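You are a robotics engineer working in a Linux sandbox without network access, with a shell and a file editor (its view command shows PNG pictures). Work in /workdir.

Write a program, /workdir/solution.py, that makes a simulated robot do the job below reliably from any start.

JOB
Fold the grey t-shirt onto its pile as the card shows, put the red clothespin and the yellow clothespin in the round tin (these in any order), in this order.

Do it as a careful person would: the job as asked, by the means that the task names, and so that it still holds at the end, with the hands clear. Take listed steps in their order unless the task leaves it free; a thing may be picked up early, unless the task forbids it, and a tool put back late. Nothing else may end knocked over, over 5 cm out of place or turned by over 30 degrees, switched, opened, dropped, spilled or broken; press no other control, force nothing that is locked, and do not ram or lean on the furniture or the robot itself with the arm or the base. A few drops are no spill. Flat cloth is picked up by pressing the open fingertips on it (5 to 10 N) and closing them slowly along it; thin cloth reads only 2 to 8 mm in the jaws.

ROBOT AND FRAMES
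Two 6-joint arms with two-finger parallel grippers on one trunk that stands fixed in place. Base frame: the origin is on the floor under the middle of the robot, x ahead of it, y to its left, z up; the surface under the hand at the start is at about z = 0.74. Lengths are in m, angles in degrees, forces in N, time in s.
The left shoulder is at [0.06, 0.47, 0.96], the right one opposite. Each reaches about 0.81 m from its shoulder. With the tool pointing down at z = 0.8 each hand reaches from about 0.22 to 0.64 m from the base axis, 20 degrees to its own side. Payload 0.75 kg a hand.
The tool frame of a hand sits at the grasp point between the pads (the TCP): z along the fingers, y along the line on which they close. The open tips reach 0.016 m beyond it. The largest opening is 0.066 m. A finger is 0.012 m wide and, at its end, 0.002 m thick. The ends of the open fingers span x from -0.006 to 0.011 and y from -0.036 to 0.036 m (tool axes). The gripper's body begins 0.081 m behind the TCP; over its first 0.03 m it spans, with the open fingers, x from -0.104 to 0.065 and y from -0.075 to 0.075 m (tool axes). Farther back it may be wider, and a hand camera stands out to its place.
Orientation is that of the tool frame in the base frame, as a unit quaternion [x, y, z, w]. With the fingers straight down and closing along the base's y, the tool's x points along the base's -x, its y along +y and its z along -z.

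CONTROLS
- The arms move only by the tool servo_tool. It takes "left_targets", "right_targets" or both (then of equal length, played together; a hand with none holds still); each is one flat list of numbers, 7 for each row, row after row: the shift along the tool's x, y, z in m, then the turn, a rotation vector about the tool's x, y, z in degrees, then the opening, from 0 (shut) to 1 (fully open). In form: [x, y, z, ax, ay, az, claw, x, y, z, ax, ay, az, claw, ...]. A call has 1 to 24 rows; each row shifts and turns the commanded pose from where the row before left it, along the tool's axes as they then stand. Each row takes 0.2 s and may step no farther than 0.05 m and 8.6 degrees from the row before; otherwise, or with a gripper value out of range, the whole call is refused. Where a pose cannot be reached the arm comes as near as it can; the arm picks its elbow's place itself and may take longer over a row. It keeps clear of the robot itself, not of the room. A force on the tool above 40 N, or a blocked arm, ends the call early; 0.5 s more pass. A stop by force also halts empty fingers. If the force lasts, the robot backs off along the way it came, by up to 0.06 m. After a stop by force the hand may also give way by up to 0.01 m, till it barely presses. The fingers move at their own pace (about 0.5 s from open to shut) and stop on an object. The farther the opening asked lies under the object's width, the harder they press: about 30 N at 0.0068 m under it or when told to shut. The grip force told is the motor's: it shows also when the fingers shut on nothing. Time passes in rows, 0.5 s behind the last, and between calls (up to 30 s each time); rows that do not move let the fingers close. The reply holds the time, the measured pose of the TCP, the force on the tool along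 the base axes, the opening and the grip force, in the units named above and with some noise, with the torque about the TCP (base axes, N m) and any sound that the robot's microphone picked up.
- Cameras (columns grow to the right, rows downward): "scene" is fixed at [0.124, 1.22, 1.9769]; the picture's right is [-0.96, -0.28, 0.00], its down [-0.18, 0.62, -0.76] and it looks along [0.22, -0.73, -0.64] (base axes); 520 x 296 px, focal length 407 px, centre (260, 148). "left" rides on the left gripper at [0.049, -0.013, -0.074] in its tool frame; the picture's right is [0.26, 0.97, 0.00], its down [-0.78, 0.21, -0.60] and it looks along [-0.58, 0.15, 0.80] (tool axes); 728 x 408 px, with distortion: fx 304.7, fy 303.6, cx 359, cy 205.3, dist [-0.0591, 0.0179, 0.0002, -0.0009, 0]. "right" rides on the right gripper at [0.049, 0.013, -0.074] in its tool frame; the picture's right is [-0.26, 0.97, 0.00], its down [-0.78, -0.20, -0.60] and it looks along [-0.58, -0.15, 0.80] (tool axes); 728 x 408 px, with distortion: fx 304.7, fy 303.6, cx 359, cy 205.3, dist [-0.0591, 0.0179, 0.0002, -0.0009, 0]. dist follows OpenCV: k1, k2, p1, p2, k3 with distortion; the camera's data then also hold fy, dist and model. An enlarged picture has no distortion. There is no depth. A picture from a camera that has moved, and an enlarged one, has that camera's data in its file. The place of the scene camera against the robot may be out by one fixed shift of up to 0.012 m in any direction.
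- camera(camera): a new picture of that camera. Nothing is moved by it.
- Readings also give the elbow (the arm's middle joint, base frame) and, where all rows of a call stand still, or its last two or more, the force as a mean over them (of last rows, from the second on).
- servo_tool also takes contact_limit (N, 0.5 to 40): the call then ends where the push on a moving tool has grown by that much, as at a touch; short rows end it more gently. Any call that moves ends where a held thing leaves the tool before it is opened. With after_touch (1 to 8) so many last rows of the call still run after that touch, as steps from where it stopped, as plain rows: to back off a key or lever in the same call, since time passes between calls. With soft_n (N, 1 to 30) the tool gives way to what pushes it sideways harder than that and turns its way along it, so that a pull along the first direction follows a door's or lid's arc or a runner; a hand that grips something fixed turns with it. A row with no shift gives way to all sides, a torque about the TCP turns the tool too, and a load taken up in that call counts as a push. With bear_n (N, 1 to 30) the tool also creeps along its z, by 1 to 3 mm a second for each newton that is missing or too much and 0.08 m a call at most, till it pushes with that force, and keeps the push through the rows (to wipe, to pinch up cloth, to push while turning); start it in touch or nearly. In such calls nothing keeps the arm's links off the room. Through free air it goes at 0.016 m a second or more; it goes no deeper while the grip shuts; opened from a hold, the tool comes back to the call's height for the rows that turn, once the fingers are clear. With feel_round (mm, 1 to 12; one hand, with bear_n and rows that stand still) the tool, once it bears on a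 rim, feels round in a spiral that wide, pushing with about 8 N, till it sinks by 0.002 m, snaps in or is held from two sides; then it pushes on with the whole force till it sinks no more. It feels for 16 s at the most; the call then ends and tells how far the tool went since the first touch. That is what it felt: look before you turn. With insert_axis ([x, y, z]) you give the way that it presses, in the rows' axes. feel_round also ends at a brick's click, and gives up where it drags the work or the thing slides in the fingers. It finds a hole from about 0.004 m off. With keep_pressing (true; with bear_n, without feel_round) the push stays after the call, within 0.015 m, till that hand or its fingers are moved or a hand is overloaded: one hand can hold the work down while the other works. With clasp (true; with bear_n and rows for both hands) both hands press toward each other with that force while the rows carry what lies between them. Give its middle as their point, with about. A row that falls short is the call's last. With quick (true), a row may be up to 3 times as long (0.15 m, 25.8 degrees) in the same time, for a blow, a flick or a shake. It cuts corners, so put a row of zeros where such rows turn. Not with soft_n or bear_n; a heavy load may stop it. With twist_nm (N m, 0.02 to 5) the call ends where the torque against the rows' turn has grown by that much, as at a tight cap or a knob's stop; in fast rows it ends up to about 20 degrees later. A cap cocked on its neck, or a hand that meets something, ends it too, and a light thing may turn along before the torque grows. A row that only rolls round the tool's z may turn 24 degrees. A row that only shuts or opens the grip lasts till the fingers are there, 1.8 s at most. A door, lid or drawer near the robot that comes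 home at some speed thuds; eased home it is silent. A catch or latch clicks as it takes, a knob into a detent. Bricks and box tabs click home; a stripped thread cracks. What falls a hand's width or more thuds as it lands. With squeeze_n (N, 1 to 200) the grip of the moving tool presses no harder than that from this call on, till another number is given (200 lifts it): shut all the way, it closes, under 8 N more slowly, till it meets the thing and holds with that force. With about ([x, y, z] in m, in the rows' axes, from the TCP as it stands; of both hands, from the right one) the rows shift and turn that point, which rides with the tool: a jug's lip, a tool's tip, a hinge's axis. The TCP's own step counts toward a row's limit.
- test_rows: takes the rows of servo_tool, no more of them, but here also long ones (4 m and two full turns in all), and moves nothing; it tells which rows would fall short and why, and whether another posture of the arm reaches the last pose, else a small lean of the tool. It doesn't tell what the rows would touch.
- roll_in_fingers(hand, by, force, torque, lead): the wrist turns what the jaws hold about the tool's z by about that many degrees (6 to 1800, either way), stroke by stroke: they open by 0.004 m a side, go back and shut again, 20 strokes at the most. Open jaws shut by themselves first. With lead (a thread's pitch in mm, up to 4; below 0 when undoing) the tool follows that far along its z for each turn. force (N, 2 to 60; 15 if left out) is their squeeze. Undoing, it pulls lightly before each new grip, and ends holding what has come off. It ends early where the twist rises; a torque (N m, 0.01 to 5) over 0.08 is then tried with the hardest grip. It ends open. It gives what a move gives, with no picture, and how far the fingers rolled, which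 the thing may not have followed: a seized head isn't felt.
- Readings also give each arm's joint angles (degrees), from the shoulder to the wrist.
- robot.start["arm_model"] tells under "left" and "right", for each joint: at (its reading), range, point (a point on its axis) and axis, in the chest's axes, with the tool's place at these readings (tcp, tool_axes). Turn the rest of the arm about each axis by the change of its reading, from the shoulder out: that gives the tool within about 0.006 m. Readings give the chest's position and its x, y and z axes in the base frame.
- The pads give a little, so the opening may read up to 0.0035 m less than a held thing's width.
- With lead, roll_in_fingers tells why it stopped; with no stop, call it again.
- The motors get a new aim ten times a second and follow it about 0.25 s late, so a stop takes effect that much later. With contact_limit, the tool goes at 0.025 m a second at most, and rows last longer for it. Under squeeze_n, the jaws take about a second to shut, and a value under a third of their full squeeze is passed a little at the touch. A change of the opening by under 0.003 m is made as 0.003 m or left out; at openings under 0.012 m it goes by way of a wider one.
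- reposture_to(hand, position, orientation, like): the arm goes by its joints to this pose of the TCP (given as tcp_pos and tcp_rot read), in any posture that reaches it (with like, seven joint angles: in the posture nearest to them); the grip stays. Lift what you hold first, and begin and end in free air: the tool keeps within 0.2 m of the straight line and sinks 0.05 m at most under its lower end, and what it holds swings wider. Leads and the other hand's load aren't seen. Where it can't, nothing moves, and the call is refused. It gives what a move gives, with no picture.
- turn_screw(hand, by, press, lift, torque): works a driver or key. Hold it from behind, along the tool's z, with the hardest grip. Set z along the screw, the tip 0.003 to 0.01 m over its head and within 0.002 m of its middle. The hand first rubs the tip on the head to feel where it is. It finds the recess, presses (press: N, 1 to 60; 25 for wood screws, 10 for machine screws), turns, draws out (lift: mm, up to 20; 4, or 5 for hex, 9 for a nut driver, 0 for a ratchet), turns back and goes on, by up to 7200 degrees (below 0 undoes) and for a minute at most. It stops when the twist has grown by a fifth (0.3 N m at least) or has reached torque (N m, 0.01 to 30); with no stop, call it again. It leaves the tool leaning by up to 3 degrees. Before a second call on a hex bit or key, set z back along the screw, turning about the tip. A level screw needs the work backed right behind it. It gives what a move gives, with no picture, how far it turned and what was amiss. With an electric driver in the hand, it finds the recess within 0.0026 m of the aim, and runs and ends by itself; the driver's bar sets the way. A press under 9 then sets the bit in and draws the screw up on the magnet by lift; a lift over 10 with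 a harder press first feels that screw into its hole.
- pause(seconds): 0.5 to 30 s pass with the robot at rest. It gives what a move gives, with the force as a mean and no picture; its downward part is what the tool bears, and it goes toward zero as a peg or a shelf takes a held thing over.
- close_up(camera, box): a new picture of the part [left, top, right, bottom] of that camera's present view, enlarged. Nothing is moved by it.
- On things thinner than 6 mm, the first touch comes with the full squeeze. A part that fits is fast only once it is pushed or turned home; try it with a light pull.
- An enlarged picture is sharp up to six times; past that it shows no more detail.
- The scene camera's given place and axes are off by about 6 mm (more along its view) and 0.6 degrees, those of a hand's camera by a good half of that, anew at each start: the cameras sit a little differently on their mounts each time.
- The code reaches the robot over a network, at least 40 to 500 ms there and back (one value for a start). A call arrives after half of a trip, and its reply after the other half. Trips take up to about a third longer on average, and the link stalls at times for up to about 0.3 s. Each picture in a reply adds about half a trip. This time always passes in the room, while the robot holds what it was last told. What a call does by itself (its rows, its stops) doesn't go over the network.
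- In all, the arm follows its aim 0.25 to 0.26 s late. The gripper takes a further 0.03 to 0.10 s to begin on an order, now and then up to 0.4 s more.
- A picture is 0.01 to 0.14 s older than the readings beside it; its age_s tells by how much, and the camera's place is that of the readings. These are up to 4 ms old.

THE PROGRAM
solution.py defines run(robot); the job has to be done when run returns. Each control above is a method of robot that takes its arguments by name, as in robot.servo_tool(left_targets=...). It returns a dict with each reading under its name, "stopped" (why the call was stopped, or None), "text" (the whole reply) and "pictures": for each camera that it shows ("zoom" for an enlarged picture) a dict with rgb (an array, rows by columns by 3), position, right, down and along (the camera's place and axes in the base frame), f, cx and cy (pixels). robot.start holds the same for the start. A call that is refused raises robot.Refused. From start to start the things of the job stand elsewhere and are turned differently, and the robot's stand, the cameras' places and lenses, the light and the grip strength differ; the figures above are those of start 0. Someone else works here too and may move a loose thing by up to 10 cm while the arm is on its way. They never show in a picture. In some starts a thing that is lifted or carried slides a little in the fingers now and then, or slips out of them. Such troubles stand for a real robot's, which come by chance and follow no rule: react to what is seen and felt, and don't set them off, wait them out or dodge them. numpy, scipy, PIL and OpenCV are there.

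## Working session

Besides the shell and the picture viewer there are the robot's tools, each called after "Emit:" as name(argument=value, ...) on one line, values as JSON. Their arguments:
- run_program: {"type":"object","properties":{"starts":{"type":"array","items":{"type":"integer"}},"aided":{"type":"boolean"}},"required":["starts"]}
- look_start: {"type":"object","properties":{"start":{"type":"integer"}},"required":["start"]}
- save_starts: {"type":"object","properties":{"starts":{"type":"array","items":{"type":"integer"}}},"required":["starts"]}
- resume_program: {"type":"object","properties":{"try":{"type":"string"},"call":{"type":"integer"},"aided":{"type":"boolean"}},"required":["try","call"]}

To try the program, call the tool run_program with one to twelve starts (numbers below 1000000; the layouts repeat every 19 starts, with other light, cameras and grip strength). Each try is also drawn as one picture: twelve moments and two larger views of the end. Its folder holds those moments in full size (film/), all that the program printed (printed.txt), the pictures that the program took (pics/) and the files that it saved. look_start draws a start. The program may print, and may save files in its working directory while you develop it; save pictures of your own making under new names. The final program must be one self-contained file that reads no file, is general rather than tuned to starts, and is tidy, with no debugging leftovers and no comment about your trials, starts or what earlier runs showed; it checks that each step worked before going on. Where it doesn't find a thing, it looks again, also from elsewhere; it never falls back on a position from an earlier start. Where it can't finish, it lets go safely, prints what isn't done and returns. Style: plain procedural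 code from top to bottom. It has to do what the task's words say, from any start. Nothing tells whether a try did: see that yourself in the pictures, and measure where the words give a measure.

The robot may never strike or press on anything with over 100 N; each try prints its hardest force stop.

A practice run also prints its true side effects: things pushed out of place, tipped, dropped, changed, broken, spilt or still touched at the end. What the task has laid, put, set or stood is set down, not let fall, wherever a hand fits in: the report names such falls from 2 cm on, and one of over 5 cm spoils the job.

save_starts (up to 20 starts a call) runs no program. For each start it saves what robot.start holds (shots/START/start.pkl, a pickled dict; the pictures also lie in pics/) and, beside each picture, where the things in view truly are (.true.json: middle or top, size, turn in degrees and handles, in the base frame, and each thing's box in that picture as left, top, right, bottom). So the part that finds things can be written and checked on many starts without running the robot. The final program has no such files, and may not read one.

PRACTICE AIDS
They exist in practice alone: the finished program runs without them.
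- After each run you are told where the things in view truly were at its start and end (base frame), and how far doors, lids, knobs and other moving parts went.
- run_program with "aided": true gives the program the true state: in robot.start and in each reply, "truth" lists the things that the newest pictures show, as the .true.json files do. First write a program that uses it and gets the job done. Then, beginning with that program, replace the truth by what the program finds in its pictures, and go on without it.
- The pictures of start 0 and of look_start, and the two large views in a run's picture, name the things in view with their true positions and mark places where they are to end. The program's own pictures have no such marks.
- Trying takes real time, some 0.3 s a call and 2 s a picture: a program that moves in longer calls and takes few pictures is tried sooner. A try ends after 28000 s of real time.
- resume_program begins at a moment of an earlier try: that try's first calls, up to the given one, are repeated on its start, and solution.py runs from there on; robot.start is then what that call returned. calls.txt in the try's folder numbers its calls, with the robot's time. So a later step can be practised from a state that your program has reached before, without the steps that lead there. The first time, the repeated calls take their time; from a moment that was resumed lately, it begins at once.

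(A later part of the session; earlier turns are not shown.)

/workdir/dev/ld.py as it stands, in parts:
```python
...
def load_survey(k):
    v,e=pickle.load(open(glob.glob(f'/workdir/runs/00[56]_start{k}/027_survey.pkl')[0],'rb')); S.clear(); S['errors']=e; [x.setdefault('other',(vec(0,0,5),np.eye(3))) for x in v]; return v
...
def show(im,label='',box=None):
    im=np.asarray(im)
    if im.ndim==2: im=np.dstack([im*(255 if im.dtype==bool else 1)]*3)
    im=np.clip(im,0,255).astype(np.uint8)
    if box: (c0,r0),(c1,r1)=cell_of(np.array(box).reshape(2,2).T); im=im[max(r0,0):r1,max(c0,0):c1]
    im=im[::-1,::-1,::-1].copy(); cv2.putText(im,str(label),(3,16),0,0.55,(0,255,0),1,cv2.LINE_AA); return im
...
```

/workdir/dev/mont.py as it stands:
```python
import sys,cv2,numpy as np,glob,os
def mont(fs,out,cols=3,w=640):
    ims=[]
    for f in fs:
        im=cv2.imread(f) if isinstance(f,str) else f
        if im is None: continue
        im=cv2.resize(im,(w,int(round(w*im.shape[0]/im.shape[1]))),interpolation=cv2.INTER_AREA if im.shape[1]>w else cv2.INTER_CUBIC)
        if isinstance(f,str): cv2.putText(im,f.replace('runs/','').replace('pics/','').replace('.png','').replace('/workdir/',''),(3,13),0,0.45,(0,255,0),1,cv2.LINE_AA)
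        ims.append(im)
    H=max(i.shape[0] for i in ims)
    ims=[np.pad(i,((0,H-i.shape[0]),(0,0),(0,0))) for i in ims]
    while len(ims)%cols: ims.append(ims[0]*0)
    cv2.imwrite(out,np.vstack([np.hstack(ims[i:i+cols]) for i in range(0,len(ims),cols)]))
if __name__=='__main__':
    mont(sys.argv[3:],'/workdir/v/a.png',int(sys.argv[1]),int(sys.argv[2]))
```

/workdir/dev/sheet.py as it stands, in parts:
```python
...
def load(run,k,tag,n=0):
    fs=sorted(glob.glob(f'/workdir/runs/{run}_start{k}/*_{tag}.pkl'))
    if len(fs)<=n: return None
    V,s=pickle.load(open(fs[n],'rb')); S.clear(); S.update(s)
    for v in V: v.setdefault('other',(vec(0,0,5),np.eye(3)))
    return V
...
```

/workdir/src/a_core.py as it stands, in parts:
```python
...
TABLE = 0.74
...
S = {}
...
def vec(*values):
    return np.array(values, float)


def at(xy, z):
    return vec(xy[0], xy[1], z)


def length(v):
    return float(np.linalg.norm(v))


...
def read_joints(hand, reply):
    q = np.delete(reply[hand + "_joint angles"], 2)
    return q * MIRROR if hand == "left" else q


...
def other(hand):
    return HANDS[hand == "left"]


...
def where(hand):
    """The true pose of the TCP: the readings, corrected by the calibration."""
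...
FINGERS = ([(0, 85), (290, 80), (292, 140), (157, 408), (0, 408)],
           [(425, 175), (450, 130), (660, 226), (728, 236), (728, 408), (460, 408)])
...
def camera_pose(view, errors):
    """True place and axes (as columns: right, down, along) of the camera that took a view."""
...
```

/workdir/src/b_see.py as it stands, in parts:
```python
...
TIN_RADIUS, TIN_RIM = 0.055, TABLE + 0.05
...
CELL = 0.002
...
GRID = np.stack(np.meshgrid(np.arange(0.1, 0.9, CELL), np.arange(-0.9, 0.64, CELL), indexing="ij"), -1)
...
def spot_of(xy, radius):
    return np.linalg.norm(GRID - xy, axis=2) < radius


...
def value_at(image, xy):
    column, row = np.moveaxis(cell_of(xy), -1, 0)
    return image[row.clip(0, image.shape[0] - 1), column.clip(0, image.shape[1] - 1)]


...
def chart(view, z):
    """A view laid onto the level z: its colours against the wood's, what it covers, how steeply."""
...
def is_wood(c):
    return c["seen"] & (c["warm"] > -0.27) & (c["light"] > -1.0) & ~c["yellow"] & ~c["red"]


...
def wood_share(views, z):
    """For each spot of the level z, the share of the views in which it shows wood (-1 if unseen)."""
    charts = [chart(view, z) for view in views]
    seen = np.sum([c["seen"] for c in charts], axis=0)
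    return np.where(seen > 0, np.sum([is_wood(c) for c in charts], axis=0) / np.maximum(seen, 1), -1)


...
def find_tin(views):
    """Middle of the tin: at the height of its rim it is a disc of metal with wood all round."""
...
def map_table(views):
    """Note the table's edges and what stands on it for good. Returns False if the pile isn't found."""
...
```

View /workdir/v/a.png

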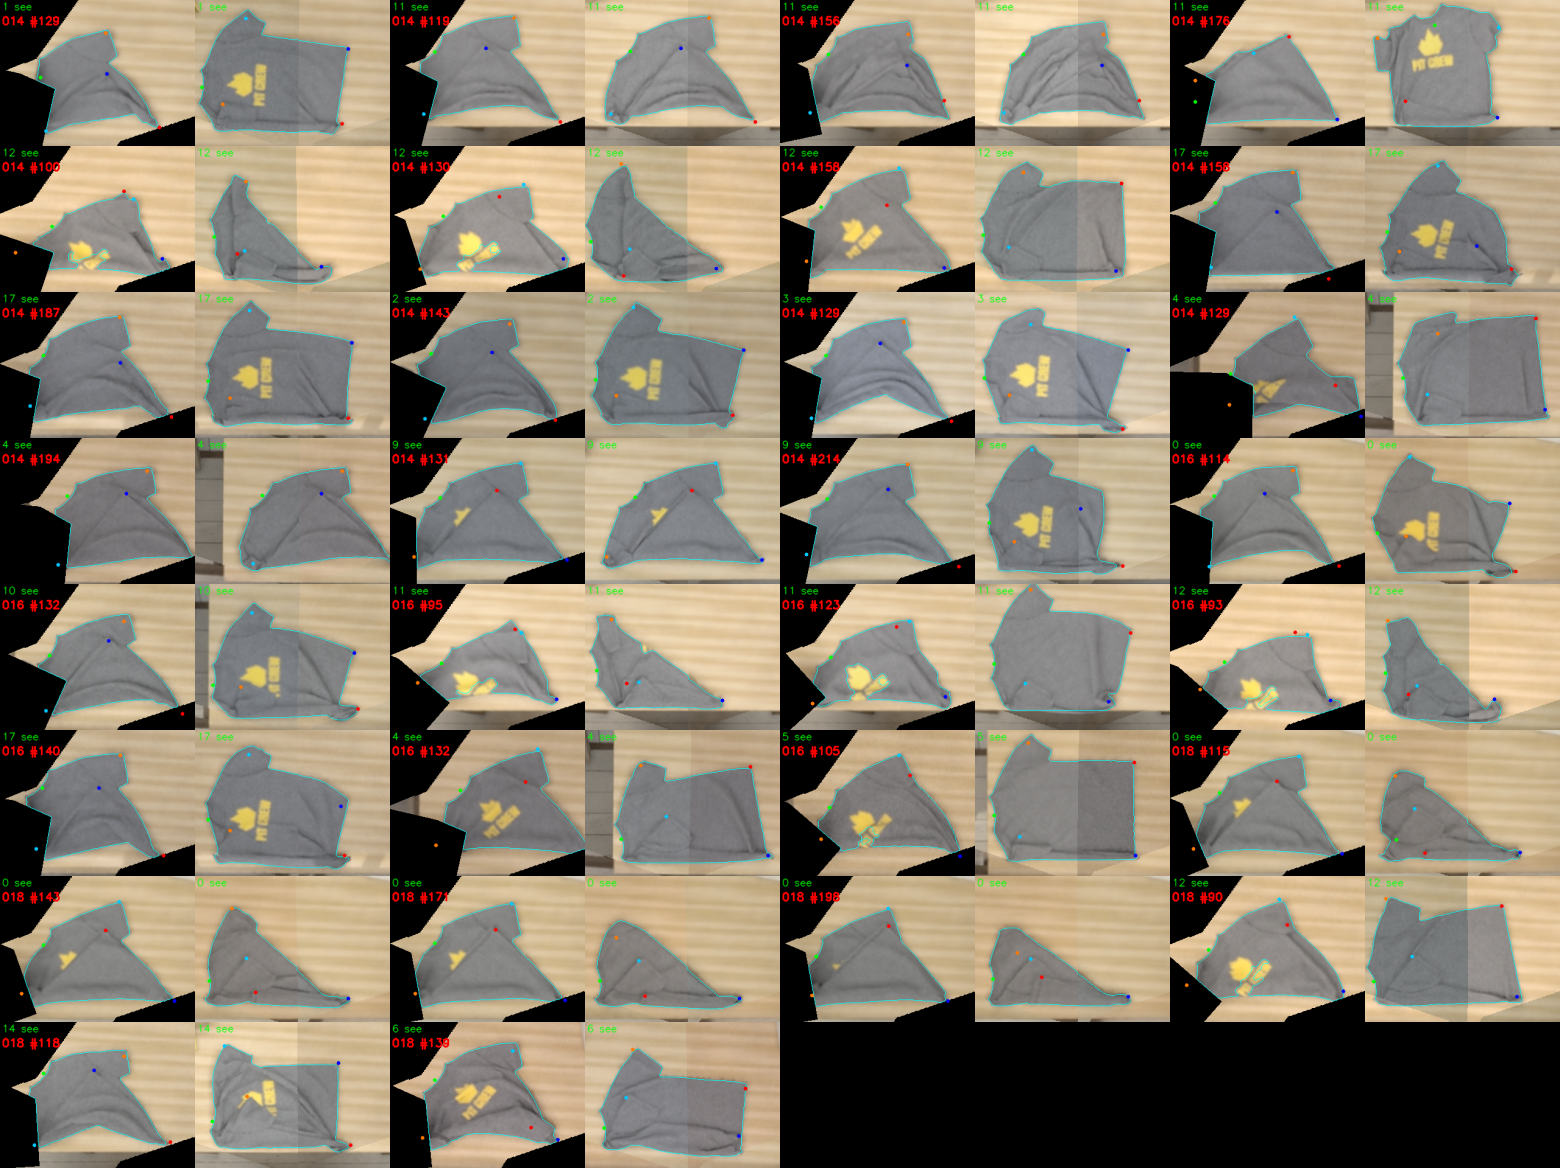

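```bash
cd /workdir; python - <<'EOF'
import pickle,numpy as np
np.set_printoptions(precision=3,suppress=True,linewidth=200)
L=pickle.load(open('runs/018_start6/log.pkl','rb'))
n,a,r,_=L[93]; print(r['text'][:1500]); print(len(a['left_targets'])//7); print(np.array(a['left_targets']).reshape(-1,7)); print(L[92][2]['left_joint angles'],L[92][2]['right_joint angles'])
for k,i in ((14,180),(17,163)):
    L=pickle.load(open(f'runs/018_start{k}/log.pkl','rb')); n,a,r,_=L[i]; print(k,r['text'][:900]); print({h:np.array(v).reshape(-1,7) for h,v in a.items()}); print(L[i-1][2]['text'][:700])
EOF
ls runs/018_start16/pics | tail -90 | grep png | head -20
```

```text
t: 203.2
left_tcp_pos: [0.7001, 0.3044, 1.1261]
left_tcp_rot: [0.919, 0.101, 0.34, 0.171]
left_force: [-6.9, 1.2, -0.7]
left_wrist_torque: [-0.19, -0.26, -0.02]
left_opening: 0.0027
left_grasp_force: 24.8
left_joint angles: [12.9, 46.7, 0.0, 14.3, 5.6, 74.6, -154.0]
left_elbow: [0.3131, 0.412, 1.122]
left hand out of reach, approached as far as the arm can: row 11 (row 11: the arm is stretched; short by 0.007 m and 1.0 degrees)
right_tcp_pos: [0.6984, -0.0775, 1.2188]
right_tcp_rot: [0.122, 0.658, 0.495, 0.554]
right_force: [-17.2, -11.6, -5.3]
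right_wrist_torque: [-0.08, 0.36, 0.02]
right_opening: 0.0031
right_grasp_force: 24.9
right_joint angles: [31.7, 47.4, 0.0, 27.3, -2.6, 9.4, 54.8]
right_elbow: [0.2818, -0.3329, 1.1191]
left joints allow a turn about the tool's z of: [20.0, -330.0]
right joints allow a turn about the tool's z of: [120.0, -230.0]
chest position: [0.0001, 0.0, 0.9601]
chest axes: [[1.0, 0.0, 0.0], [0.0, 1.0, 0.0], [0.0, 0.0, 1.0]]
13
[[ 0.011  0.003 -0.025  0.069  0.132  3.457  0.   ]
 [ 0.     0.     0.    -0.    -0.     0.     0.   ]
 [ 0.     0.     0.    -0.    -0.    -0.     0.   ]
 [ 0.     0.     0.     0.    -0.    -0.     0.   ]
 [ 0.038  0.001 -0.004 -4.11   5.437  0.108  0.   ]
 [ 0.038  0.001 -0.    -3.722  5.688  0.108  0.   ]
 [ 0.038  0.     0.004 -3.323  5.918  0.139  0.   ]
 [ 0.037 -0.     0.007 -2.917  6.125  0.206  0.   ]
 [ 0.037 -0.001  0.011 -2.511  6.305  0.315  0.   ]
 [ 0.035 -0.002  0.015 -2.118  6.452  0.486  0.   ]
 [ 0.033 -0.003  0.019 -1.777  6.544  0.808  0.   ]
 [ 0.     0.     0.     0.    -0.    -0.     0.   ]
 [ 0.     0.     0.     0.    -0.    -0.     0.   ]]
[27.9, 14.4, 0.0, 65.2, 5.5, 100.2, -136.6] [48.2, 15.4, 0.0, 41.8, -1.6, 48.8, 66.5]
14 t: 422.3
left_tcp_pos: [0.3193, 0.062, 0.7887]
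left_tcp_rot: [0.492, 0.841, -0.101, 0.203]
left_force: [-0.1, 1.7, -1.1]
left_wrist_torque: [-0.29, -0.08, 0.05]
left_opening: 0.0264
left_grasp_force: 0.0
left_joint angles: [57.7, 29.0, 0.0, 109.7, -1.7, 15.1, -1.5]
left_elbow: [0.166, 0.3031, 1.193]
right_tcp_pos: [0.4862, 0.0688, 0.8047]
right_tcp_rot: [0.007, 0.974, 0.179, 0.14]
right_force: [-1.1, -1.7, 0.4]
right_wrist_torque: [0.22, -0.04, -0.02]
right_opening: 0.026
right_grasp_force: 0.1
right_joint angles: [51.7, 68.2, 0.0, 27.9, -0.1, 57.6, 52.4]
right_elbow: [0.246, -0.2338, 1.0162]
left joints allow a turn about the tool's z of: [170.0, -180.0]
right joints allow a turn about the tool's z of: [120.0, -220.0]
chest position: [-0.0, -0.0001, 0.9602]
chest axes: [[1.0, 0.0, 0.0], [0.0, 1.0, 0.0], [0.0, 0.0, 1.0]]
stops so far: 1, the hardest at 40 N
stopped in row 2 (right hand):
{'left_targets': array([[-0.   ,  0.   , -0.001, -0.005,  0.   , -0.002,  0.2  ],
       [-0.   ,  0.   , -0.001, -0.005,  0.   , -0.002,  0.4  ],
       [-0.   ,  0.   , -0.017, -0.052,  0.002, -0.017,  0.4  ],
       [-0.   ,  0.   , -0.017, -0.058,  0.003, -0.02 ,  0.4  ],
       [-0.019,  0.002, -0.041, -0.264,  0.005, -0.12 ,  0.4  ],
       [-0.019,  0.002, -0.041, -0.267,  0.005, -0.164,  0.4  ]]), 'right_targets': array([[-0.   ,  0.   , -0.001, -0.   ,  0.001, -0.001,  0.2  ],
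       [-0.   ,  0.   , -0.001, -0.   ,  0.001, -0.001,  0.4  ],
       [-0.   ,  0.   , -0.017,  0.006, -0.007,  0.013,  0.4  ],
       [-0.   ,  0.   , -0.017,  0.003, -0.004,  0.007,  0.4  ],
       [-0.011,  0.016, -0.041, -0.023,  0.031, -0.058,  0.4  ],
       [-0.011,  0.016, -0.041, -0.025,  0.033, -0.083,  0.4  ]])}
1.57 times; it has an f, cx and cy of its own
17 t: 353.2
left_tcp_pos: [0.3101, 0.0733, 0.7933]
left_tcp_rot: [0.455, 0.862, -0.122, 0.185]
left_force: [1.5, -2.2, 1.2]
left_wrist_torque: [0.25, 0.1, -0.1]
left_opening: 0.0264
left_grasp_force: 0.0
left_joint angles: [57.0, 26.7, 0.0, 112.7, 7.0, 15.2, -5.1]
left_elbow: [0.1621, 0.3119, 1.2009]
right_tcp_pos: [0.4769, 0.0668, 0.7994]
right_tcp_rot: [0.058, 0.976, 0.188, 0.093]
right_force: [12.4, 13.8, -1.3]
right_wrist_torque: [-0.2, 0.19, -0.01]
right_opening: 0.026
right_grasp_force: 0.1
right_joint angles: [51.0, 68.2, 0.0, 28.4, 4.4, 59.6, 56.3]
right_elbow: [0.2491, -0.2361, 1.016]
left joints allow a turn about the tool's z of: [170.0, -180.0]
right joints allow a turn about the tool's z of: [120.0, -230.0]
chest position: [0.0, 0.0, 0.9602]
chest axes: [[1.0, 0.0, 0.0], [0.0, 1.0, 0.0], [0.0, 0.0, 1.0]]
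stops so far: 1, the hardest at 40 N
stopped in row 2 (right hand): the fo
{'left_targets': array([[-0.   , -0.   , -0.001,  0.011, -0.   ,  0.003,  0.2  ],
       [-0.   , -0.   , -0.001,  0.011, -0.   ,  0.003,  0.4  ],
       [ 0.   , -0.001, -0.016,  0.102, -0.002,  0.029,  0.4  ],
       [ 0.   , -0.001, -0.016,  0.112, -0.002,  0.035,  0.4  ],
       [-0.019, -0.003, -0.04 ,  0.508, -0.001,  0.204,  0.4  ],
       [-0.019, -0.004, -0.04 ,  0.492,  0.001,  0.281,  0.4  ]]), 'right_targets': array([[-0.   ,  0.   , -0.001, -0.002,  0.004, -0.007,  0.2  ],
       [-0.   ,  0.   , -0.001, -0.002,  0.004, -0.007,  0.4  ],
       [ 0.001,  0.   , -0.017,  0.032, -0.057,  0.102,  0.4  ],
       [ 0.001,  0.   , -0.017,  0.017, -0.029,  0.05 ,  0.4  ],
       [-0.006,  0.017, -0.041, -0.127,  0.228, -0.436,  0.4  ],
       [-0.006,  0.017, -0.041, -0.127,  0.24 , -0.623,  0.4  ]])}
3.57 times; it has an f, cx and cy of its own
366_right.png
368_left.png
369_right.png
371_left.png
372_right.png
374_left.png
375_right.png
377_left.png
378_right.png
380_left.png
381_right.png
383_left.png
384_right.png
387_left.png
389_left.png
392_left.png
393_right.png
395_left.png
396_right.png
398_left.png
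```

```bash
cd /workdir; ls runs/018_start16/pics | grep png | awk -F_ '$1>=255 && $1<=275' | tr '\n' ' '; echo; ls runs/018_start14/pics | grep png | awk -F_ '$1>=290 && $1<=312' | tr '\n' ' '; sed -n 258,275p runs/018_start16/calls.txt | cut -c1-100
```

```text
255_zoom.png 258_zoom.png 260_zoom.png 265_zoom.png 267_zoom.png 269_zoom.png 270_zoom.png 
290_zoom.png 292_zoom.png 298_zoom.png 300_zoom.png 302_zoom.png 303_zoom.png 305_left.png 258 513.4 s servo_tool
259 515.9 s servo_tool
260 521.3 s servo_tool
261 521.5 s camera
262 523.9 s servo_tool
263 524.0 s camera
264 526.4 s servo_tool
265 526.5 s camera
266 530.6 s servo_tool
267 530.7 s camera
268 530.9 s camera
269 536.0 s servo_tool
270 536.1 s camera
271 536.5 s camera
272 539.7 s servo_tool
273 539.8 s camera
274 540.0 s camera
275 543.0 s servo_tool
```

```bash
cd /workdir; ls runs/018_start16/pics | grep png | tr '\n' ' ' | tail -c 1500; echo; python dev/mont.py 3 520 $(ls runs/018_start16/pics/*.png | tail -48 | head -9)
```

```text
zoom.png 192_zoom.png 198_zoom.png 200_zoom.png 202_zoom.png 207_zoom.png 209_zoom.png 211_zoom.png 217_zoom.png 219_zoom.png 221_zoom.png 227_zoom.png 229_zoom.png 231_zoom.png 236_zoom.png 238_zoom.png 240_zoom.png 246_zoom.png 248_zoom.png 250_zoom.png 255_zoom.png 258_zoom.png 260_zoom.png 265_zoom.png 267_zoom.png 269_zoom.png 270_zoom.png 279_left.png 288_left.png 290_left.png 292_left.png 294_left.png 304_left.png 306_left.png 308_left.png 310_left.png 311_right.png 313_left.png 314_right.png 316_left.png 317_right.png 320_left.png 321_right.png 323_left.png 324_right.png 326_left.png 327_right.png 329_left.png 330_right.png 333_left.png 335_left.png 337_left.png 338_right.png 341_left.png 342_right.png 344_left.png 345_right.png 347_left.png 348_right.png 350_left.png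 351_right.png 353_left.png 354_right.png 356_left.png 357_right.png 360_left.png 362_left.png 364_left.png 366_right.png 368_left.png 369_right.png 371_left.png 372_right.png 374_left.png 375_right.png 377_left.png 378_right.png 380_left.png 381_right.png 383_left.png 384_right.png 387_left.png 389_left.png 392_left.png 393_right.png 395_left.png 396_right.png 398_left.png 399_right.png 401_left.png 402_right.png 404_left.png 405_right.png 407_left.png 408_right.png 410_left.png 411_right.png 414_left.png 416_left.png 419_left.png 420_right.png 422_left.png 423_right.png 425_left.png 426_right.png 428_left.png 429_right.png 431_left.png 432_right.png 434_left.png 435_right.png 437_left.png 438_right.png 
```

View /workdir/v/a.png

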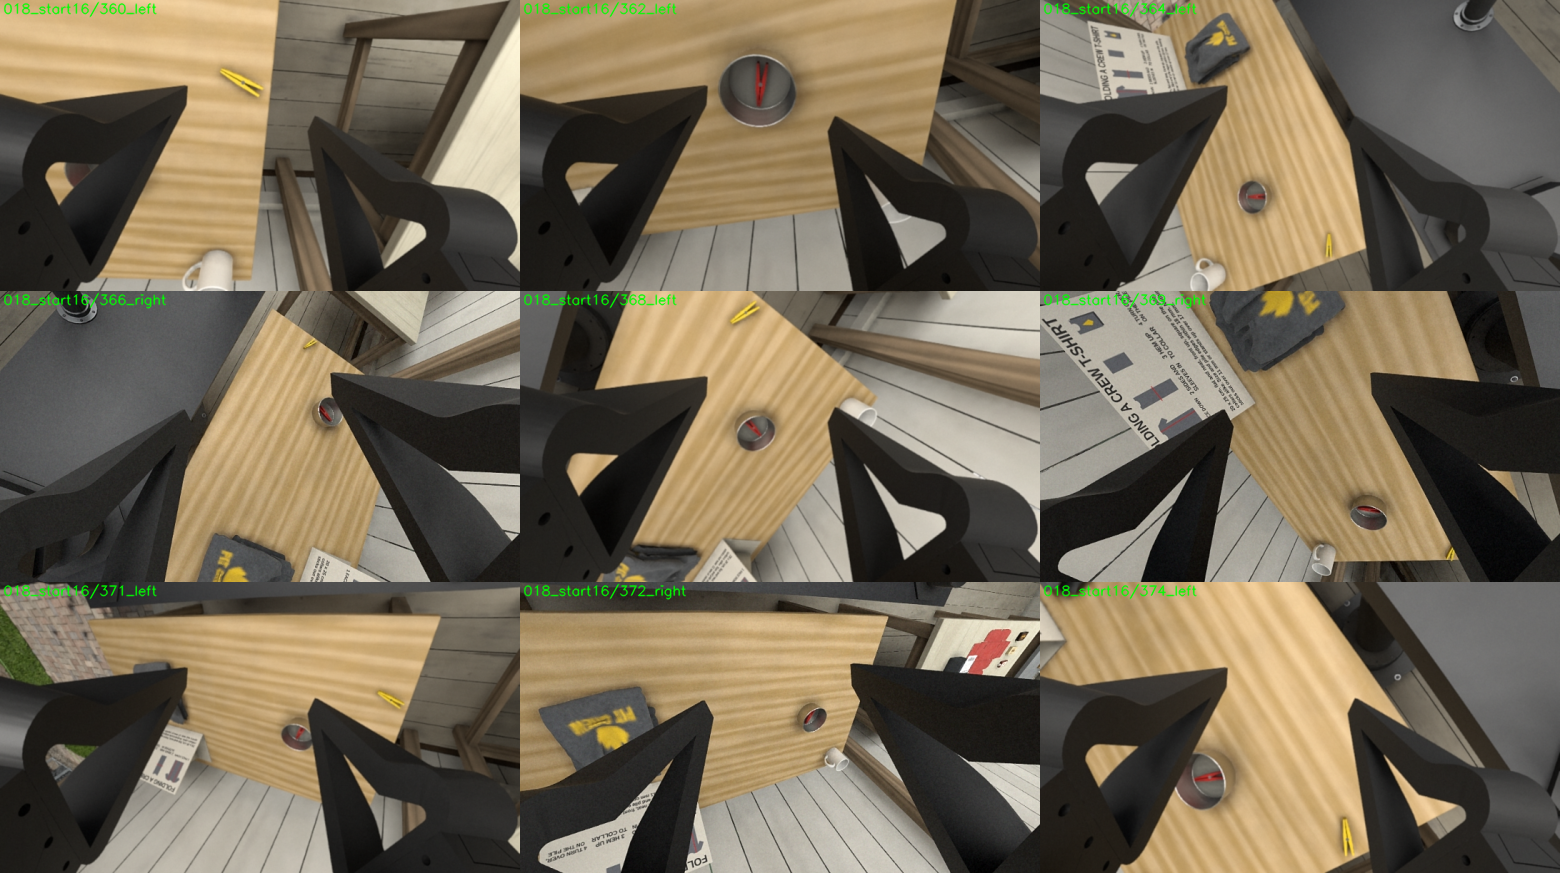

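```bash
cd /workdir; cat > dev/tinv.py <<'EOF'
import sys,glob,os,re; sys.path.insert(0,'/workdir/dev')
from big import *
from PIL import Image
def late_views(run,k):
    d=f'/workdir/runs/{run}_start{k}'; L=pickle.load(open(d+'/log.pkl','rb'))
    fs=sorted(f for f in glob.glob(d+'/pics/*.png') if re.search('_(left|right).png',f))
    cams=[i for i,l in enumerate(L) if l[0]=='camera' and l[1]['camera']!='scene']
    out=[]
    for f,i in zip(fs[::-1],cams[::-1]):
        j=json.load(open(f[:-4]+'.json')); hand=L[i][1]['camera']; assert hand in f
        rep=next(l[2] for l in L[i::-1] if 'left_tcp_pos' in l[2]); S['reply']=rep
        pic=dict(j,rgb=np.array(Image.open(f).convert('RGB')))
        clear=np.zeros(pic['rgb'].shape[:2],np.uint8); clear[3:-3,3:-3]=1; cv2.fillPoly(clear,[np.array(x) for x in FINGERS],0)
        t=[t for t in L[i][2].get('truth') or [] if t['name']=='round tin']
        out.append((i,{'hand':hand,'picture':pic,'joints':read_joints(hand,rep),'clear':clear if hand=='left' else clear[:,::-1].copy(),'other':where(other(hand))},t[0]['centre'][:2] if t else None))
    return out[::-1]
def tin_score(views):
    share = wood_share(views, TIN_RIM)
    metal, wood = ((share >= 0) & (share < 0.4)).astype(np.float32), (share > 0.4).astype(np.float32)
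    steps = np.arange(-36, 37) * CELL
    radius = np.hypot(*np.meshgrid(steps, steps))
    def mean_over(image, inner, outer):
        ring = ((radius >= inner) & (radius <= outer)).astype(np.float32)
        return cv2.filter2D(image.astype(np.float32), -1, ring / ring.sum())
    P=[mean_over(metal, 0, 0.04),mean_over(metal, 0.04, TIN_RADIUS - 0.002),mean_over(wood, TIN_RADIUS + 0.002, 0.07)]
    score = sum(P) * (S["table"] & ~S["tall"] & ~S["pile"]["mask"]); i=np.argmax(score)
    return GRID[score > score.max() - 0.01].mean(0),score.max(),[round(float(p.flat[i]),2) for p in P],share
if __name__=='__main__':
    ims=[]
    for k in (14,16,3,4,7,9,10,11,12,17):
        load('018',k,'see',1); n=int(re.search(r'#(\d+) .*< fold_shirt',open(f'/workdir/runs/018_start{k}/notes.txt').read())[1])
        vs=[(i,v,t) for i,v,t in late_views('018',k) if i>n and t is not None and length(camera_pose(v,S['errors'][v['hand']])[0]-at(t,TABLE))<.38 and value_at(chart(v,TIN_RIM)['seen'],t)]
        for i,v,t in vs[:6]:
            m,s,P,share=tin_score([v]); print(k,i,round(s,2),P,((m-t)*1000).round())
        i,v,t=vs[:6][-1]; c=chart(v,TIN_RIM); box=(t[0]-.09,t[0]+.09,t[1]-.09,t[1]+.09)
        ims+=[cv2.resize(x,(270,270)) for x in (show(c['rgb'],k,box),show(is_wood(c),'',box))]
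    mont(ims,'/workdir/v/a.png',8,190)
EOF
python dev/tinv.py
```

```text
14 262 2.77 [1.0, 0.99, 0.78] [-6. -2.]
14 270 2.69 [1.0, 0.91, 0.78] [-6. -0.]
14 288 2.67 [1.0, 0.9, 0.77] [-6.  0.]
14 299 2.39 [0.84, 0.74, 0.82] [-6.  0.]
14 303 2.43 [0.84, 0.77, 0.83] [-6.  0.]
14 329 2.43 [0.84, 0.76, 0.82] [-6.  0.]
16 237 2.73 [1.0, 0.97, 0.75] [ 4. -2.]
16 245 2.7 [1.0, 0.92, 0.78] [5. 0.]
16 249 2.77 [1.0, 0.97, 0.8] [5. 0.]
16 260 2.45 [0.92, 0.74, 0.78] [4. 1.]
16 264 2.58 [0.93, 0.84, 0.81] [4. 1.]
16 290 2.54 [0.94, 0.82, 0.78] [4. 1.]
3 257 2.84 [1.0, 1.0, 0.84] [ 3. -1.]
3 265 2.84 [1.0, 0.99, 0.85] [ 3. -1.]
3 269 2.84 [1.0, 0.99, 0.85] [ 2. -0.]
3 281 2.74 [0.96, 0.96, 0.82] [ 3. -1.]
3 299 2.74 [0.96, 0.96, 0.82] [ 3. -1.]
3 310 2.34 [0.83, 0.69, 0.82] [ 2. -2.]
4 252 2.89 [1.0, 1.0, 0.89] [-7. -2.]
4 260 2.89 [1.0, 0.99, 0.89] [-5. -4.]
4 277 2.77 [0.97, 0.95, 0.85] [-3. -1.]
4 282 2.86 [0.96, 0.98, 0.91] [-4. -5.]
4 296 2.55 [0.91, 0.81, 0.83] [-2. -1.]
7 308 2.88 [1.0, 1.0, 0.88] [-5.  0.]
7 316 2.77 [1.0, 0.96, 0.81] [-6.  0.]
7 320 2.86 [1.0, 1.0, 0.86] [-6.  0.]
7 332 2.68 [0.93, 0.91, 0.84] [-7.  0.]
7 336 2.7 [0.93, 0.91, 0.86] [-7. -1.]
7 348 2.59 [0.89, 0.85, 0.85] [-6. -1.]
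9 321 2.79 [1.0, 0.99, 0.8] [1. 5.]
9 329 2.73 [1.0, 0.94, 0.78] [5. 5.]
9 347 2.75 [1.0, 0.96, 0.79] [5. 5.]
9 358 2.65 [0.96, 0.89, 0.8] [5. 7.]
9 362 2.7 [0.96, 0.91, 0.83] [4. 6.]
9 373 2.4 [0.89, 0.72, 0.79] [5. 9.]
10 283 2.87 [1.0, 1.0, 0.87] [ 5. -5.]
10 291 2.83 [1.0, 0.98, 0.85] [ 8. -6.]
10 300 2.74 [1.0, 0.93, 0.81] [ 9. -3.]
10 305 2.84 [1.0, 0.99, 0.85] [ 9. -7.]
10 321 2.4 [1.0, 0.94, 0.46] [ 414. -203.]
10 326 2.61 [0.9, 0.88, 0.83] [ 8. -7.]
11 287 2.8 [1.0, 1.0, 0.8] [5. 1.]
11 295 2.83 [1.0, 0.99, 0.84] [6. 2.]
11 313 2.82 [1.0, 0.99, 0.83] [6. 3.]
11 324 2.63 [0.9, 0.89, 0.85] [5. 3.]
11 344 2.7 [0.9, 0.89, 0.9] [5. 3.]
11 355 2.41 [0.88, 0.71, 0.82] [4. 4.]
12 288 2.7 [1.0, 0.99, 0.71] [-1. -5.]
12 296 2.81 [1.0, 0.98, 0.83] [-2. -2.]
12 300 2.85 [1.0, 1.0, 0.85] [-3. -2.]
12 311 2.78 [0.96, 0.98, 0.83] [-2. -2.]
12 315 2.79 [0.96, 0.99, 0.84] [-1. -2.]
12 326 2.74 [0.91, 0.98, 0.84] [-2. -2.]
17 310 2.88 [1.0, 0.99, 0.89] [-4. -5.]
17 318 2.85 [1.0, 1.0, 0.85] [ 0. -2.]
17 322 2.89 [1.0, 1.0, 0.89] [ 0. -3.]
17 335 2.68 [0.97, 0.92, 0.79] [-2.  2.]
17 340 2.71 [0.92, 0.85, 0.94] [ 0. -3.]
17 352 2.67 [0.89, 0.95, 0.82] [-2.  1.]
```

View /workdir/v/a.png

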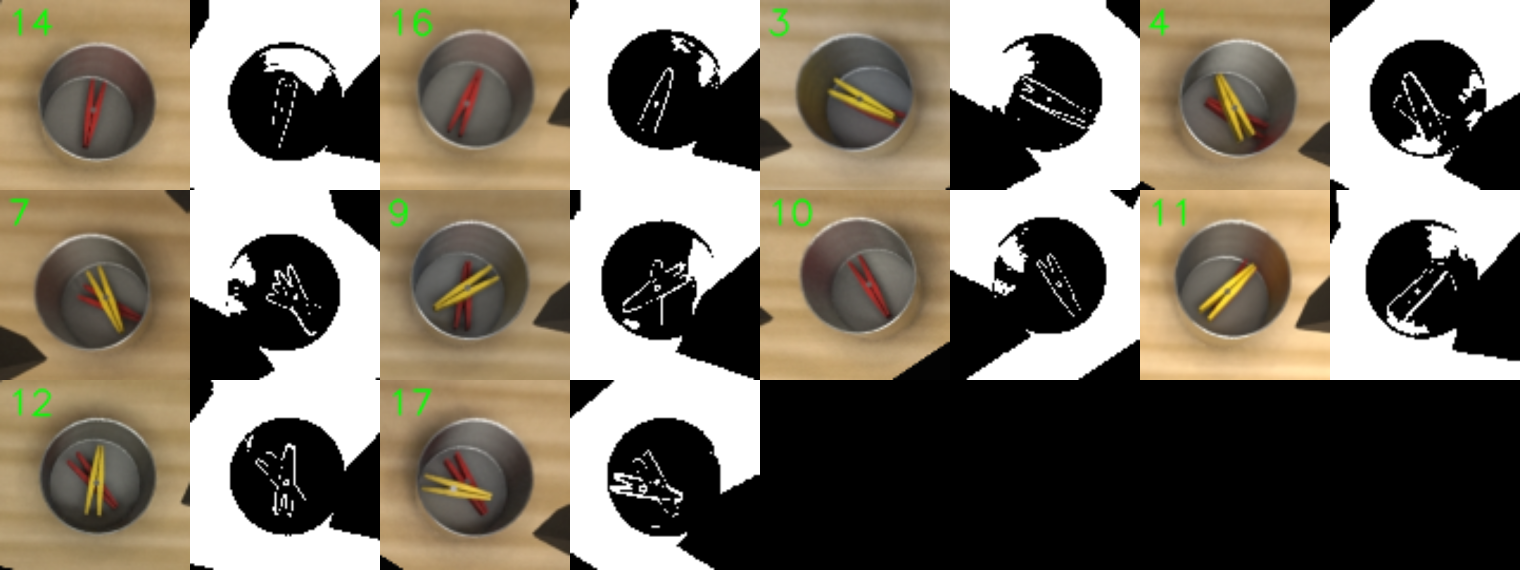

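```bash
cd /workdir; cat > /tmp/tin2.py <<'EOF'
import sys; sys.path.insert(0,'/workdir/dev')
from tinv import *
def score_of(views,dark,unseen):
    charts=[chart(v,TIN_RIM) for v in views]
    seen=np.sum([c['seen'] for c in charts],0); share=np.sum([is_wood(c)&(c['light']>dark) for c in charts],0)/np.maximum(seen,1)
    metal=np.where(seen>0,share<0.4,0.0); wood=np.where(seen>0,share>0.4,unseen)
    steps = np.arange(-36, 37) * CELL; radius = np.hypot(*np.meshgrid(steps, steps))
    def mean_over(image, inner, outer):
        ring = ((radius >= inner) & (radius <= outer)).astype(np.float32)
        return cv2.filter2D(image.astype(np.float32), -1, ring / ring.sum())
    return (mean_over(metal, 0, 0.04)+mean_over(metal, 0.04, TIN_RADIUS - 0.002)+mean_over(wood, TIN_RADIUS + 0.002, 0.07))*(S["table"] & ~S["tall"] & ~S["pile"]["mask"])
P=[(-1,0),(-.7,.5),(-.55,.5),(-.4,.5)]; R={p:[] for p in P}; F={p:[] for p in P}; E={p:[] for p in P}
def add(views,t,count=True):
    for p in P:
        s=score_of(views,*p); near=spot_of(t,.07) if t is not None else s<0
        F[p].append((s*~near).max())
        if count: s=s*near; R[p].append(s.max()); E[p].append(length(GRID[s>s.max()-.01].mean(0)-t))
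for k in (14,16,3,4,7,9,10,11,12,17):
    load('018',k,'see',1); n=int(re.search(r'#(\d+) .*< fold_shirt',open(f'/workdir/runs/018_start{k}/notes.txt').read())[1])
    vs=[(i,v,t) for i,v,t in late_views('018',k) if (n<i<n+75 or 30<i<64)]
    for i,v,t in vs:
        c=chart(v,TIN_RIM)
        add([v],t, t is not None and length(camera_pose(v,S['errors'][v['hand']])[0]-at(t,TABLE))<.38 and c['seen'][spot_of(t,.07)].mean()>.8)
for p in P: print(p,len(R[p]),'true',np.sort(R[p])[:5],'false',np.sort(F[p])[-5:],'err',np.percentile(E[p],(50,90,100)))
for D in (R,F,E):
    for p in P: D[p]=[]
for k in range(19):
    V=load_survey(k); map_table(V); add(V[4:],vec(*(th(k,'round tin') or th(k,'tin top'))['centre'][:2]) if (th(k,'round tin') or th(k,'tin top')) else find_tin(V[4:]))
for p in P: print(p,len(R[p]),'true',np.sort(R[p])[:5],'false',np.sort(F[p])[-5:],'err',np.percentile(E[p],(50,90,100)))
EOF
time python /tmp/tin2.py
```

```text
(-1, 0) 76 true [2.345 2.394 2.395 2.41  2.429] false [2.91  2.921 2.98  2.989 2.998] err [0.006 0.008 0.011]
(-0.7, 0.5) 76 true [2.649 2.67  2.67  2.685 2.703] false [2.954 2.957 2.988 2.991 2.998] err [0.005 0.008 0.011]
(-0.55, 0.5) 76 true [2.698 2.712 2.732 2.761 2.778] false [2.971 2.976 2.976 2.979 2.998] err [0.006 0.008 0.011]
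(-0.4, 0.5) 76 true [2.697 2.724 2.75  2.751 2.753] false [2.962 2.967 2.968 2.976 2.987] err [0.006 0.008 0.013]
(-1, 0) 19 true [2.925 2.93  2.933 2.944 2.945] false [2.51  2.519 2.522 2.542 2.55 ] err [0.004 0.009 0.012]
(-0.7, 0.5) 19 true [2.944 2.946 2.957 2.966 2.975] false [2.506 2.51  2.525 2.526 2.554] err [0.004 0.009 0.012]
(-0.55, 0.5) 19 true [2.942 2.955 2.971 2.972 2.973] false [2.505 2.508 2.518 2.534 2.551] err [0.005 0.009 0.012]
(-0.4, 0.5) 19 true [2.891 2.927 2.929 2.942 2.99 ] false [2.483 2.492 2.506 2.516 2.55 ] err [0.004 0.009 0.013]
real	2m26.049s
user	2m25.385s
sys	0m7.350s
```

```bash
cd /workdir; sed -i "s/if t\['name'\]=='round tin'\]/if t['name'] in ('round tin','tin top')]/" dev/tinv.py; sed -i 's/^P=\[.*\]; R=/P=[(-.55,.5),(-.55,.3)]; R=/; /^for D in/,$d' /tmp/tin2.py; sed -i 's/F\[p\].append((s\*~near).max())/F[p].append((s*~near).max()); F[p][-1]>2.5 and print(k,i,p,t,F[p][-1].round(2),GRID.reshape(-1,2)[np.argmax(s*~near)])/' /tmp/tin2.py; time python /tmp/tin2.py
```

```text
14 262 (-0.55, 0.5) [0.744, 0.331] 2.51 [0.898 0.308]
14 262 (-0.55, 0.3) [0.744, 0.331] 2.51 [0.898 0.308]
14 283 (-0.55, 0.5) None 2.88 [0.648 0.164]
14 283 (-0.55, 0.3) None 2.84 [0.648 0.164]
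14 301 (-0.55, 0.5) [0.641, 0.176] 2.5 [0.898 0.308]
14 301 (-0.55, 0.3) [0.641, 0.176] 2.5 [0.898 0.308]
14 305 (-0.55, 0.5) None 2.96 [0.632 0.174]
14 305 (-0.55, 0.3) None 2.96 [0.632 0.174]
14 308 (-0.55, 0.5) None 2.97 [0.632 0.174]
14 308 (-0.55, 0.3) None 2.97 [0.632 0.174]
14 309 (-0.55, 0.5) None 2.91 [0.634 0.174]
14 309 (-0.55, 0.3) None 2.91 [0.634 0.174]
14 312 (-0.55, 0.5) None 2.9 [0.632 0.174]
14 312 (-0.55, 0.3) None 2.9 [0.632 0.174]
14 317 (-0.55, 0.5) None 2.94 [0.634 0.174]
14 317 (-0.55, 0.3) None 2.94 [0.634 0.174]
14 327 (-0.55, 0.5) [0.641, 0.176] 2.5 [0.898 0.308]
14 327 (-0.55, 0.3) [0.641, 0.176] 2.5 [0.898 0.308]
14 331 (-0.55, 0.5) None 2.95 [0.632 0.174]
14 331 (-0.55, 0.3) None 2.95 [0.632 0.174]
14 334 (-0.55, 0.5) None 2.97 [0.632 0.174]
14 334 (-0.55, 0.3) None 2.97 [0.632 0.174]
14 335 (-0.55, 0.5) None 2.9 [0.634 0.174]
14 335 (-0.55, 0.3) None 2.9 [0.634 0.174]
16 266 (-0.55, 0.5) None 2.94 [0.6  0.16]
16 266 (-0.55, 0.3) None 2.94 [0.6  0.16]
16 269 (-0.55, 0.5) None 2.93 [0.6  0.16]
16 269 (-0.55, 0.3) None 2.93 [0.6  0.16]
16 270 (-0.55, 0.5) None 2.88 [0.602 0.158]
16 270 (-0.55, 0.3) None 2.88 [0.602 0.158]
16 272 (-0.55, 0.5) None 2.56 [0.6   0.158]
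16 273 (-0.55, 0.5) None 2.91 [0.6   0.158]
16 273 (-0.55, 0.3) None 2.91 [0.6   0.158]
16 278 (-0.55, 0.5) None 2.97 [0.602 0.16 ]
16 278 (-0.55, 0.3) None 2.97 [0.602 0.16 ]
16 292 (-0.55, 0.5) None 2.94 [0.6  0.16]
16 292 (-0.55, 0.3) None 2.94 [0.6  0.16]
16 295 (-0.55, 0.5) None 2.95 [0.6  0.16]
16 295 (-0.55, 0.3) None 2.95 [0.6  0.16]
16 296 (-0.55, 0.5) None 2.89 [0.602 0.16 ]
16 296 (-0.55, 0.3) None 2.89 [0.602 0.16 ]
16 298 (-0.55, 0.5) None 2.62 [0.6   0.158]
16 298 (-0.55, 0.3) None 2.56 [0.6   0.156]
16 299 (-0.55, 0.5) None 2.91 [0.602 0.158]
16 299 (-0.55, 0.3) None 2.91 [0.602 0.158]
16 304 (-0.55, 0.5) None 2.98 [0.602 0.16 ]
16 304 (-0.55, 0.3) None 2.98 [0.602 0.16 ]
9 40 (-0.55, 0.5) None 3.0 [0.59 0.11]
9 40 (-0.55, 0.3) None 3.0 [0.59 0.11]
11 308 (-0.55, 0.5) None 2.98 [0.676 0.168]
11 308 (-0.55, 0.3) None 2.97 [0.676 0.168]
11 310 (-0.55, 0.5) None 2.98 [0.676 0.168]
11 310 (-0.55, 0.3) None 2.97 [0.676 0.168]
11 339 (-0.55, 0.5) None 2.95 [0.656 0.184]
11 339 (-0.55, 0.3) None 2.95 [0.656 0.184]
11 341 (-0.55, 0.5) None 2.95 [0.656 0.184]
11 341 (-0.55, 0.3) None 2.95 [0.656 0.184]
17 50 (-0.55, 0.5) None 2.97 [0.496 0.016]
17 50 (-0.55, 0.3) None 2.97 [0.496 0.016]
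17 51 (-0.55, 0.5) None 2.96 [0.496 0.016]
17 51 (-0.55, 0.3) None 2.96 [0.496 0.016]
(-0.55, 0.5) 76 true [2.698 2.712 2.732 2.761 2.778] false [2.971 2.976 2.976 2.979 2.998] err [0.006 0.008 0.011]
(-0.55, 0.3) 76 true [2.66  2.67  2.691 2.724 2.735] false [2.971 2.971 2.974 2.976 2.998] err [0.006 0.008 0.011]
real	0m43.094s
user	0m44.104s
sys	0m0.524s
```

```bash
cd /workdir; python - <<'EOF'
import pickle,numpy as np,re
for k in (10,11,14,7,3):
    L=pickle.load(open(f'runs/018_start{k}/log.pkl','rb')); last={}; out=[]
    for i,(n,a,r,_) in enumerate(L):
        for t in r.get('truth') or []:
            if t['name'] in('round tin','red clothespin','yellow clothespin'):
                p=np.array(t['centre'][:2])
                if t['name'] not in last or np.linalg.norm(p-last[t['name']])>.004: out.append(f"{i}:{t['name'][:3]}({p[0]:.3f},{p[1]:.3f})"); last[t['name']]=p
    print(k,' '.join(out))
    t=open(f'runs/018_start{k}/notes.txt').read(); print('   ',' '.join(re.sub(r' t=\d+ real=\d+','',l) for l in t[t.index('< fold_shirt'):].split('\n')))
EOF
```

```text
10 0:red(0.387,-0.061) 0:yel(0.267,0.029) 0:rou(0.518,0.034) 34:yel(0.329,0.035) 35:yel(0.346,0.036) 42:yel(0.418,-0.161) 43:yel(0.542,-0.494) 44:yel(0.549,-0.494) 54:red(0.611,-0.386) 55:red(0.616,-0.384) 69:rou(0.275,-0.071) 70:rou(0.278,-0.079) 78:rou(0.276,-0.472) 286:rou(0.278,-0.477) 287:rou(0.431,-0.018) 288:rou(0.434,-0.015) 296:rou(0.506,0.045) 311:red(0.579,-0.278) 312:red(0.542,-0.119) 313:red(0.505,0.043) 316:red(0.486,0.029) 316:rou(0.484,0.027) 331:yel(0.544,-0.495) 332:yel(0.484,0.022) 335:red(0.486,0.023) 335:yel(0.483,0.016) 335:rou(0.483,0.023)
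    < fold_shirt True #281 > bring #301 < bring True #301 > put_in_tin #317 > is_in_tin #322 < is_in_tin True #322 < put_in_tin True #322 > put_in_tin #336 > is_in_tin #339 < is_in_tin True #339 < put_in_tin True 
11 0:red(0.403,0.067) 0:yel(0.305,0.034) 0:rou(0.675,0.164) 36:red(0.335,-0.346) 44:yel(0.346,0.065) 45:yel(0.377,0.089) 52:yel(0.356,-0.236) 53:yel(0.327,-0.735) 66:rou(0.740,0.330) 67:rou(0.746,0.326) 68:rou(0.738,0.327) 290:rou(0.734,0.325) 291:rou(0.667,0.159) 292:rou(0.673,0.167) 304:red(0.367,-0.005) 319:red(0.671,0.168) 321:red(0.676,0.167) 322:red(0.659,0.180) 322:rou(0.652,0.185) 333:yel(0.340,-0.441) 334:yel(0.367,-0.004) 336:yel(0.363,-0.004) 349:yel(0.367,-0.003) 350:yel(0.654,0.184) 353:red(0.654,0.183) 353:yel(0.649,0.187) 353:rou(0.647,0.188)
    < fold_shirt True #286 > bring #296 < bring True #296 > put_in_tin #299 > bring #309 < bring True #323 > is_in_tin #325 < is_in_tin True #325 < put_in_tin True #325 > put_in_tin #328 > bring #340 < bring True #354 > is_in_tin #356 < is_in_tin True #356 < put_in_tin True 
14 0:red(0.516,-0.043) 0:yel(0.482,0.118) 0:rou(0.666,0.170) 36:yel(0.645,0.349) 37:yel(0.649,0.348) 46:red(0.608,-0.360) 47:red(0.616,-0.357) 48:red(0.611,-0.358) 58:rou(0.662,0.168) 59:rou(0.752,0.330) 61:rou(0.744,0.331) 265:rou(0.736,0.325) 266:yel(0.645,0.349) 266:rou(0.654,0.166) 267:rou(0.661,0.167) 279:red(0.357,0.004) 294:red(0.660,0.171) 295:red(0.662,0.166) 297:red(0.646,0.173) 297:rou(0.641,0.176)
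    < fold_shirt True #261 > bring #271 < bring True #271 > put_in_tin #274 > bring #284 < bring True #298 > is_in_tin #300 < is_in_tin True #300 < put_in_tin True #300 > put_in_tin #429 < put_in_tin False 
7 0:red(0.525,0.098) 0:yel(0.390,0.082) 0:rou(0.527,-0.009) 37:red(0.424,-0.001) 38:red(0.432,0.001) 48:red(0.470,-0.099) 49:red(0.527,-0.241) 50:red(0.592,-0.378) 51:red(0.600,-0.382) 52:red(0.594,-0.383) 61:yel(0.347,-0.271) 62:yel(0.283,-0.796) 63:yel(0.286,-0.806) 75:rou(0.304,-0.104) 76:rou(0.307,-0.099) 83:rou(0.325,-0.257) 84:rou(0.329,-0.253) 91:rou(0.361,-0.378) 92:rou(0.366,-0.382) 311:rou(0.362,-0.380) 312:rou(0.520,-0.012) 313:rou(0.524,-0.008) 325:red(0.594,-0.387) 326:red(0.565,-0.240) 327:red(0.525,-0.011) 330:red(0.517,-0.020) 330:rou(0.516,-0.018) 342:yel(0.384,-0.492) 343:yel(0.518,-0.022) 344:yel(0.522,-0.018) 345:yel(0.518,-0.020) 346:red(0.515,-0.026) 346:yel(0.516,-0.026)
    < fold_shirt True #306 > bring #317 < bring True #317 > put_in_tin #331 > is_in_tin #333 < is_in_tin True #333 < put_in_tin True #333 > put_in_tin #347 > is_in_tin #349 < is_in_tin True #349 < put_in_tin True 
3 0:red(0.370,-0.082) 0:yel(0.512,0.132) 0:rou(0.524,-0.007) 36:yel(0.577,0.178) 37:yel(0.581,0.178) 44:yel(0.734,0.297) 45:yel(0.740,0.296) 55:red(0.331,-0.370) 56:red(0.275,-0.803) 57:red(0.278,-0.813) 68:rou(0.519,-0.008) 69:rou(0.313,-0.386) 260:rou(0.315,-0.391) 261:rou(0.519,-0.013) 262:rou(0.525,-0.007) 275:red(0.379,-0.469) 276:red(0.523,-0.012) 277:red(0.527,-0.009) 279:red(0.516,-0.021) 279:rou(0.518,-0.015) 290:yel(0.318,0.002) 291:yel(0.324,-0.007) 305:yel(0.518,-0.018) 306:yel(0.523,-0.015)
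    < fold_shirt True #255 > bring #266 < bring True #266 > put_in_tin #280 > is_in_tin #282 < is_in_tin True #282 < put_in_tin True #282 > put_in_tin #285 > bring #295 < bring True #309 > is_in_tin #311 < is_in_tin True #311 < put_in_tin True 
```

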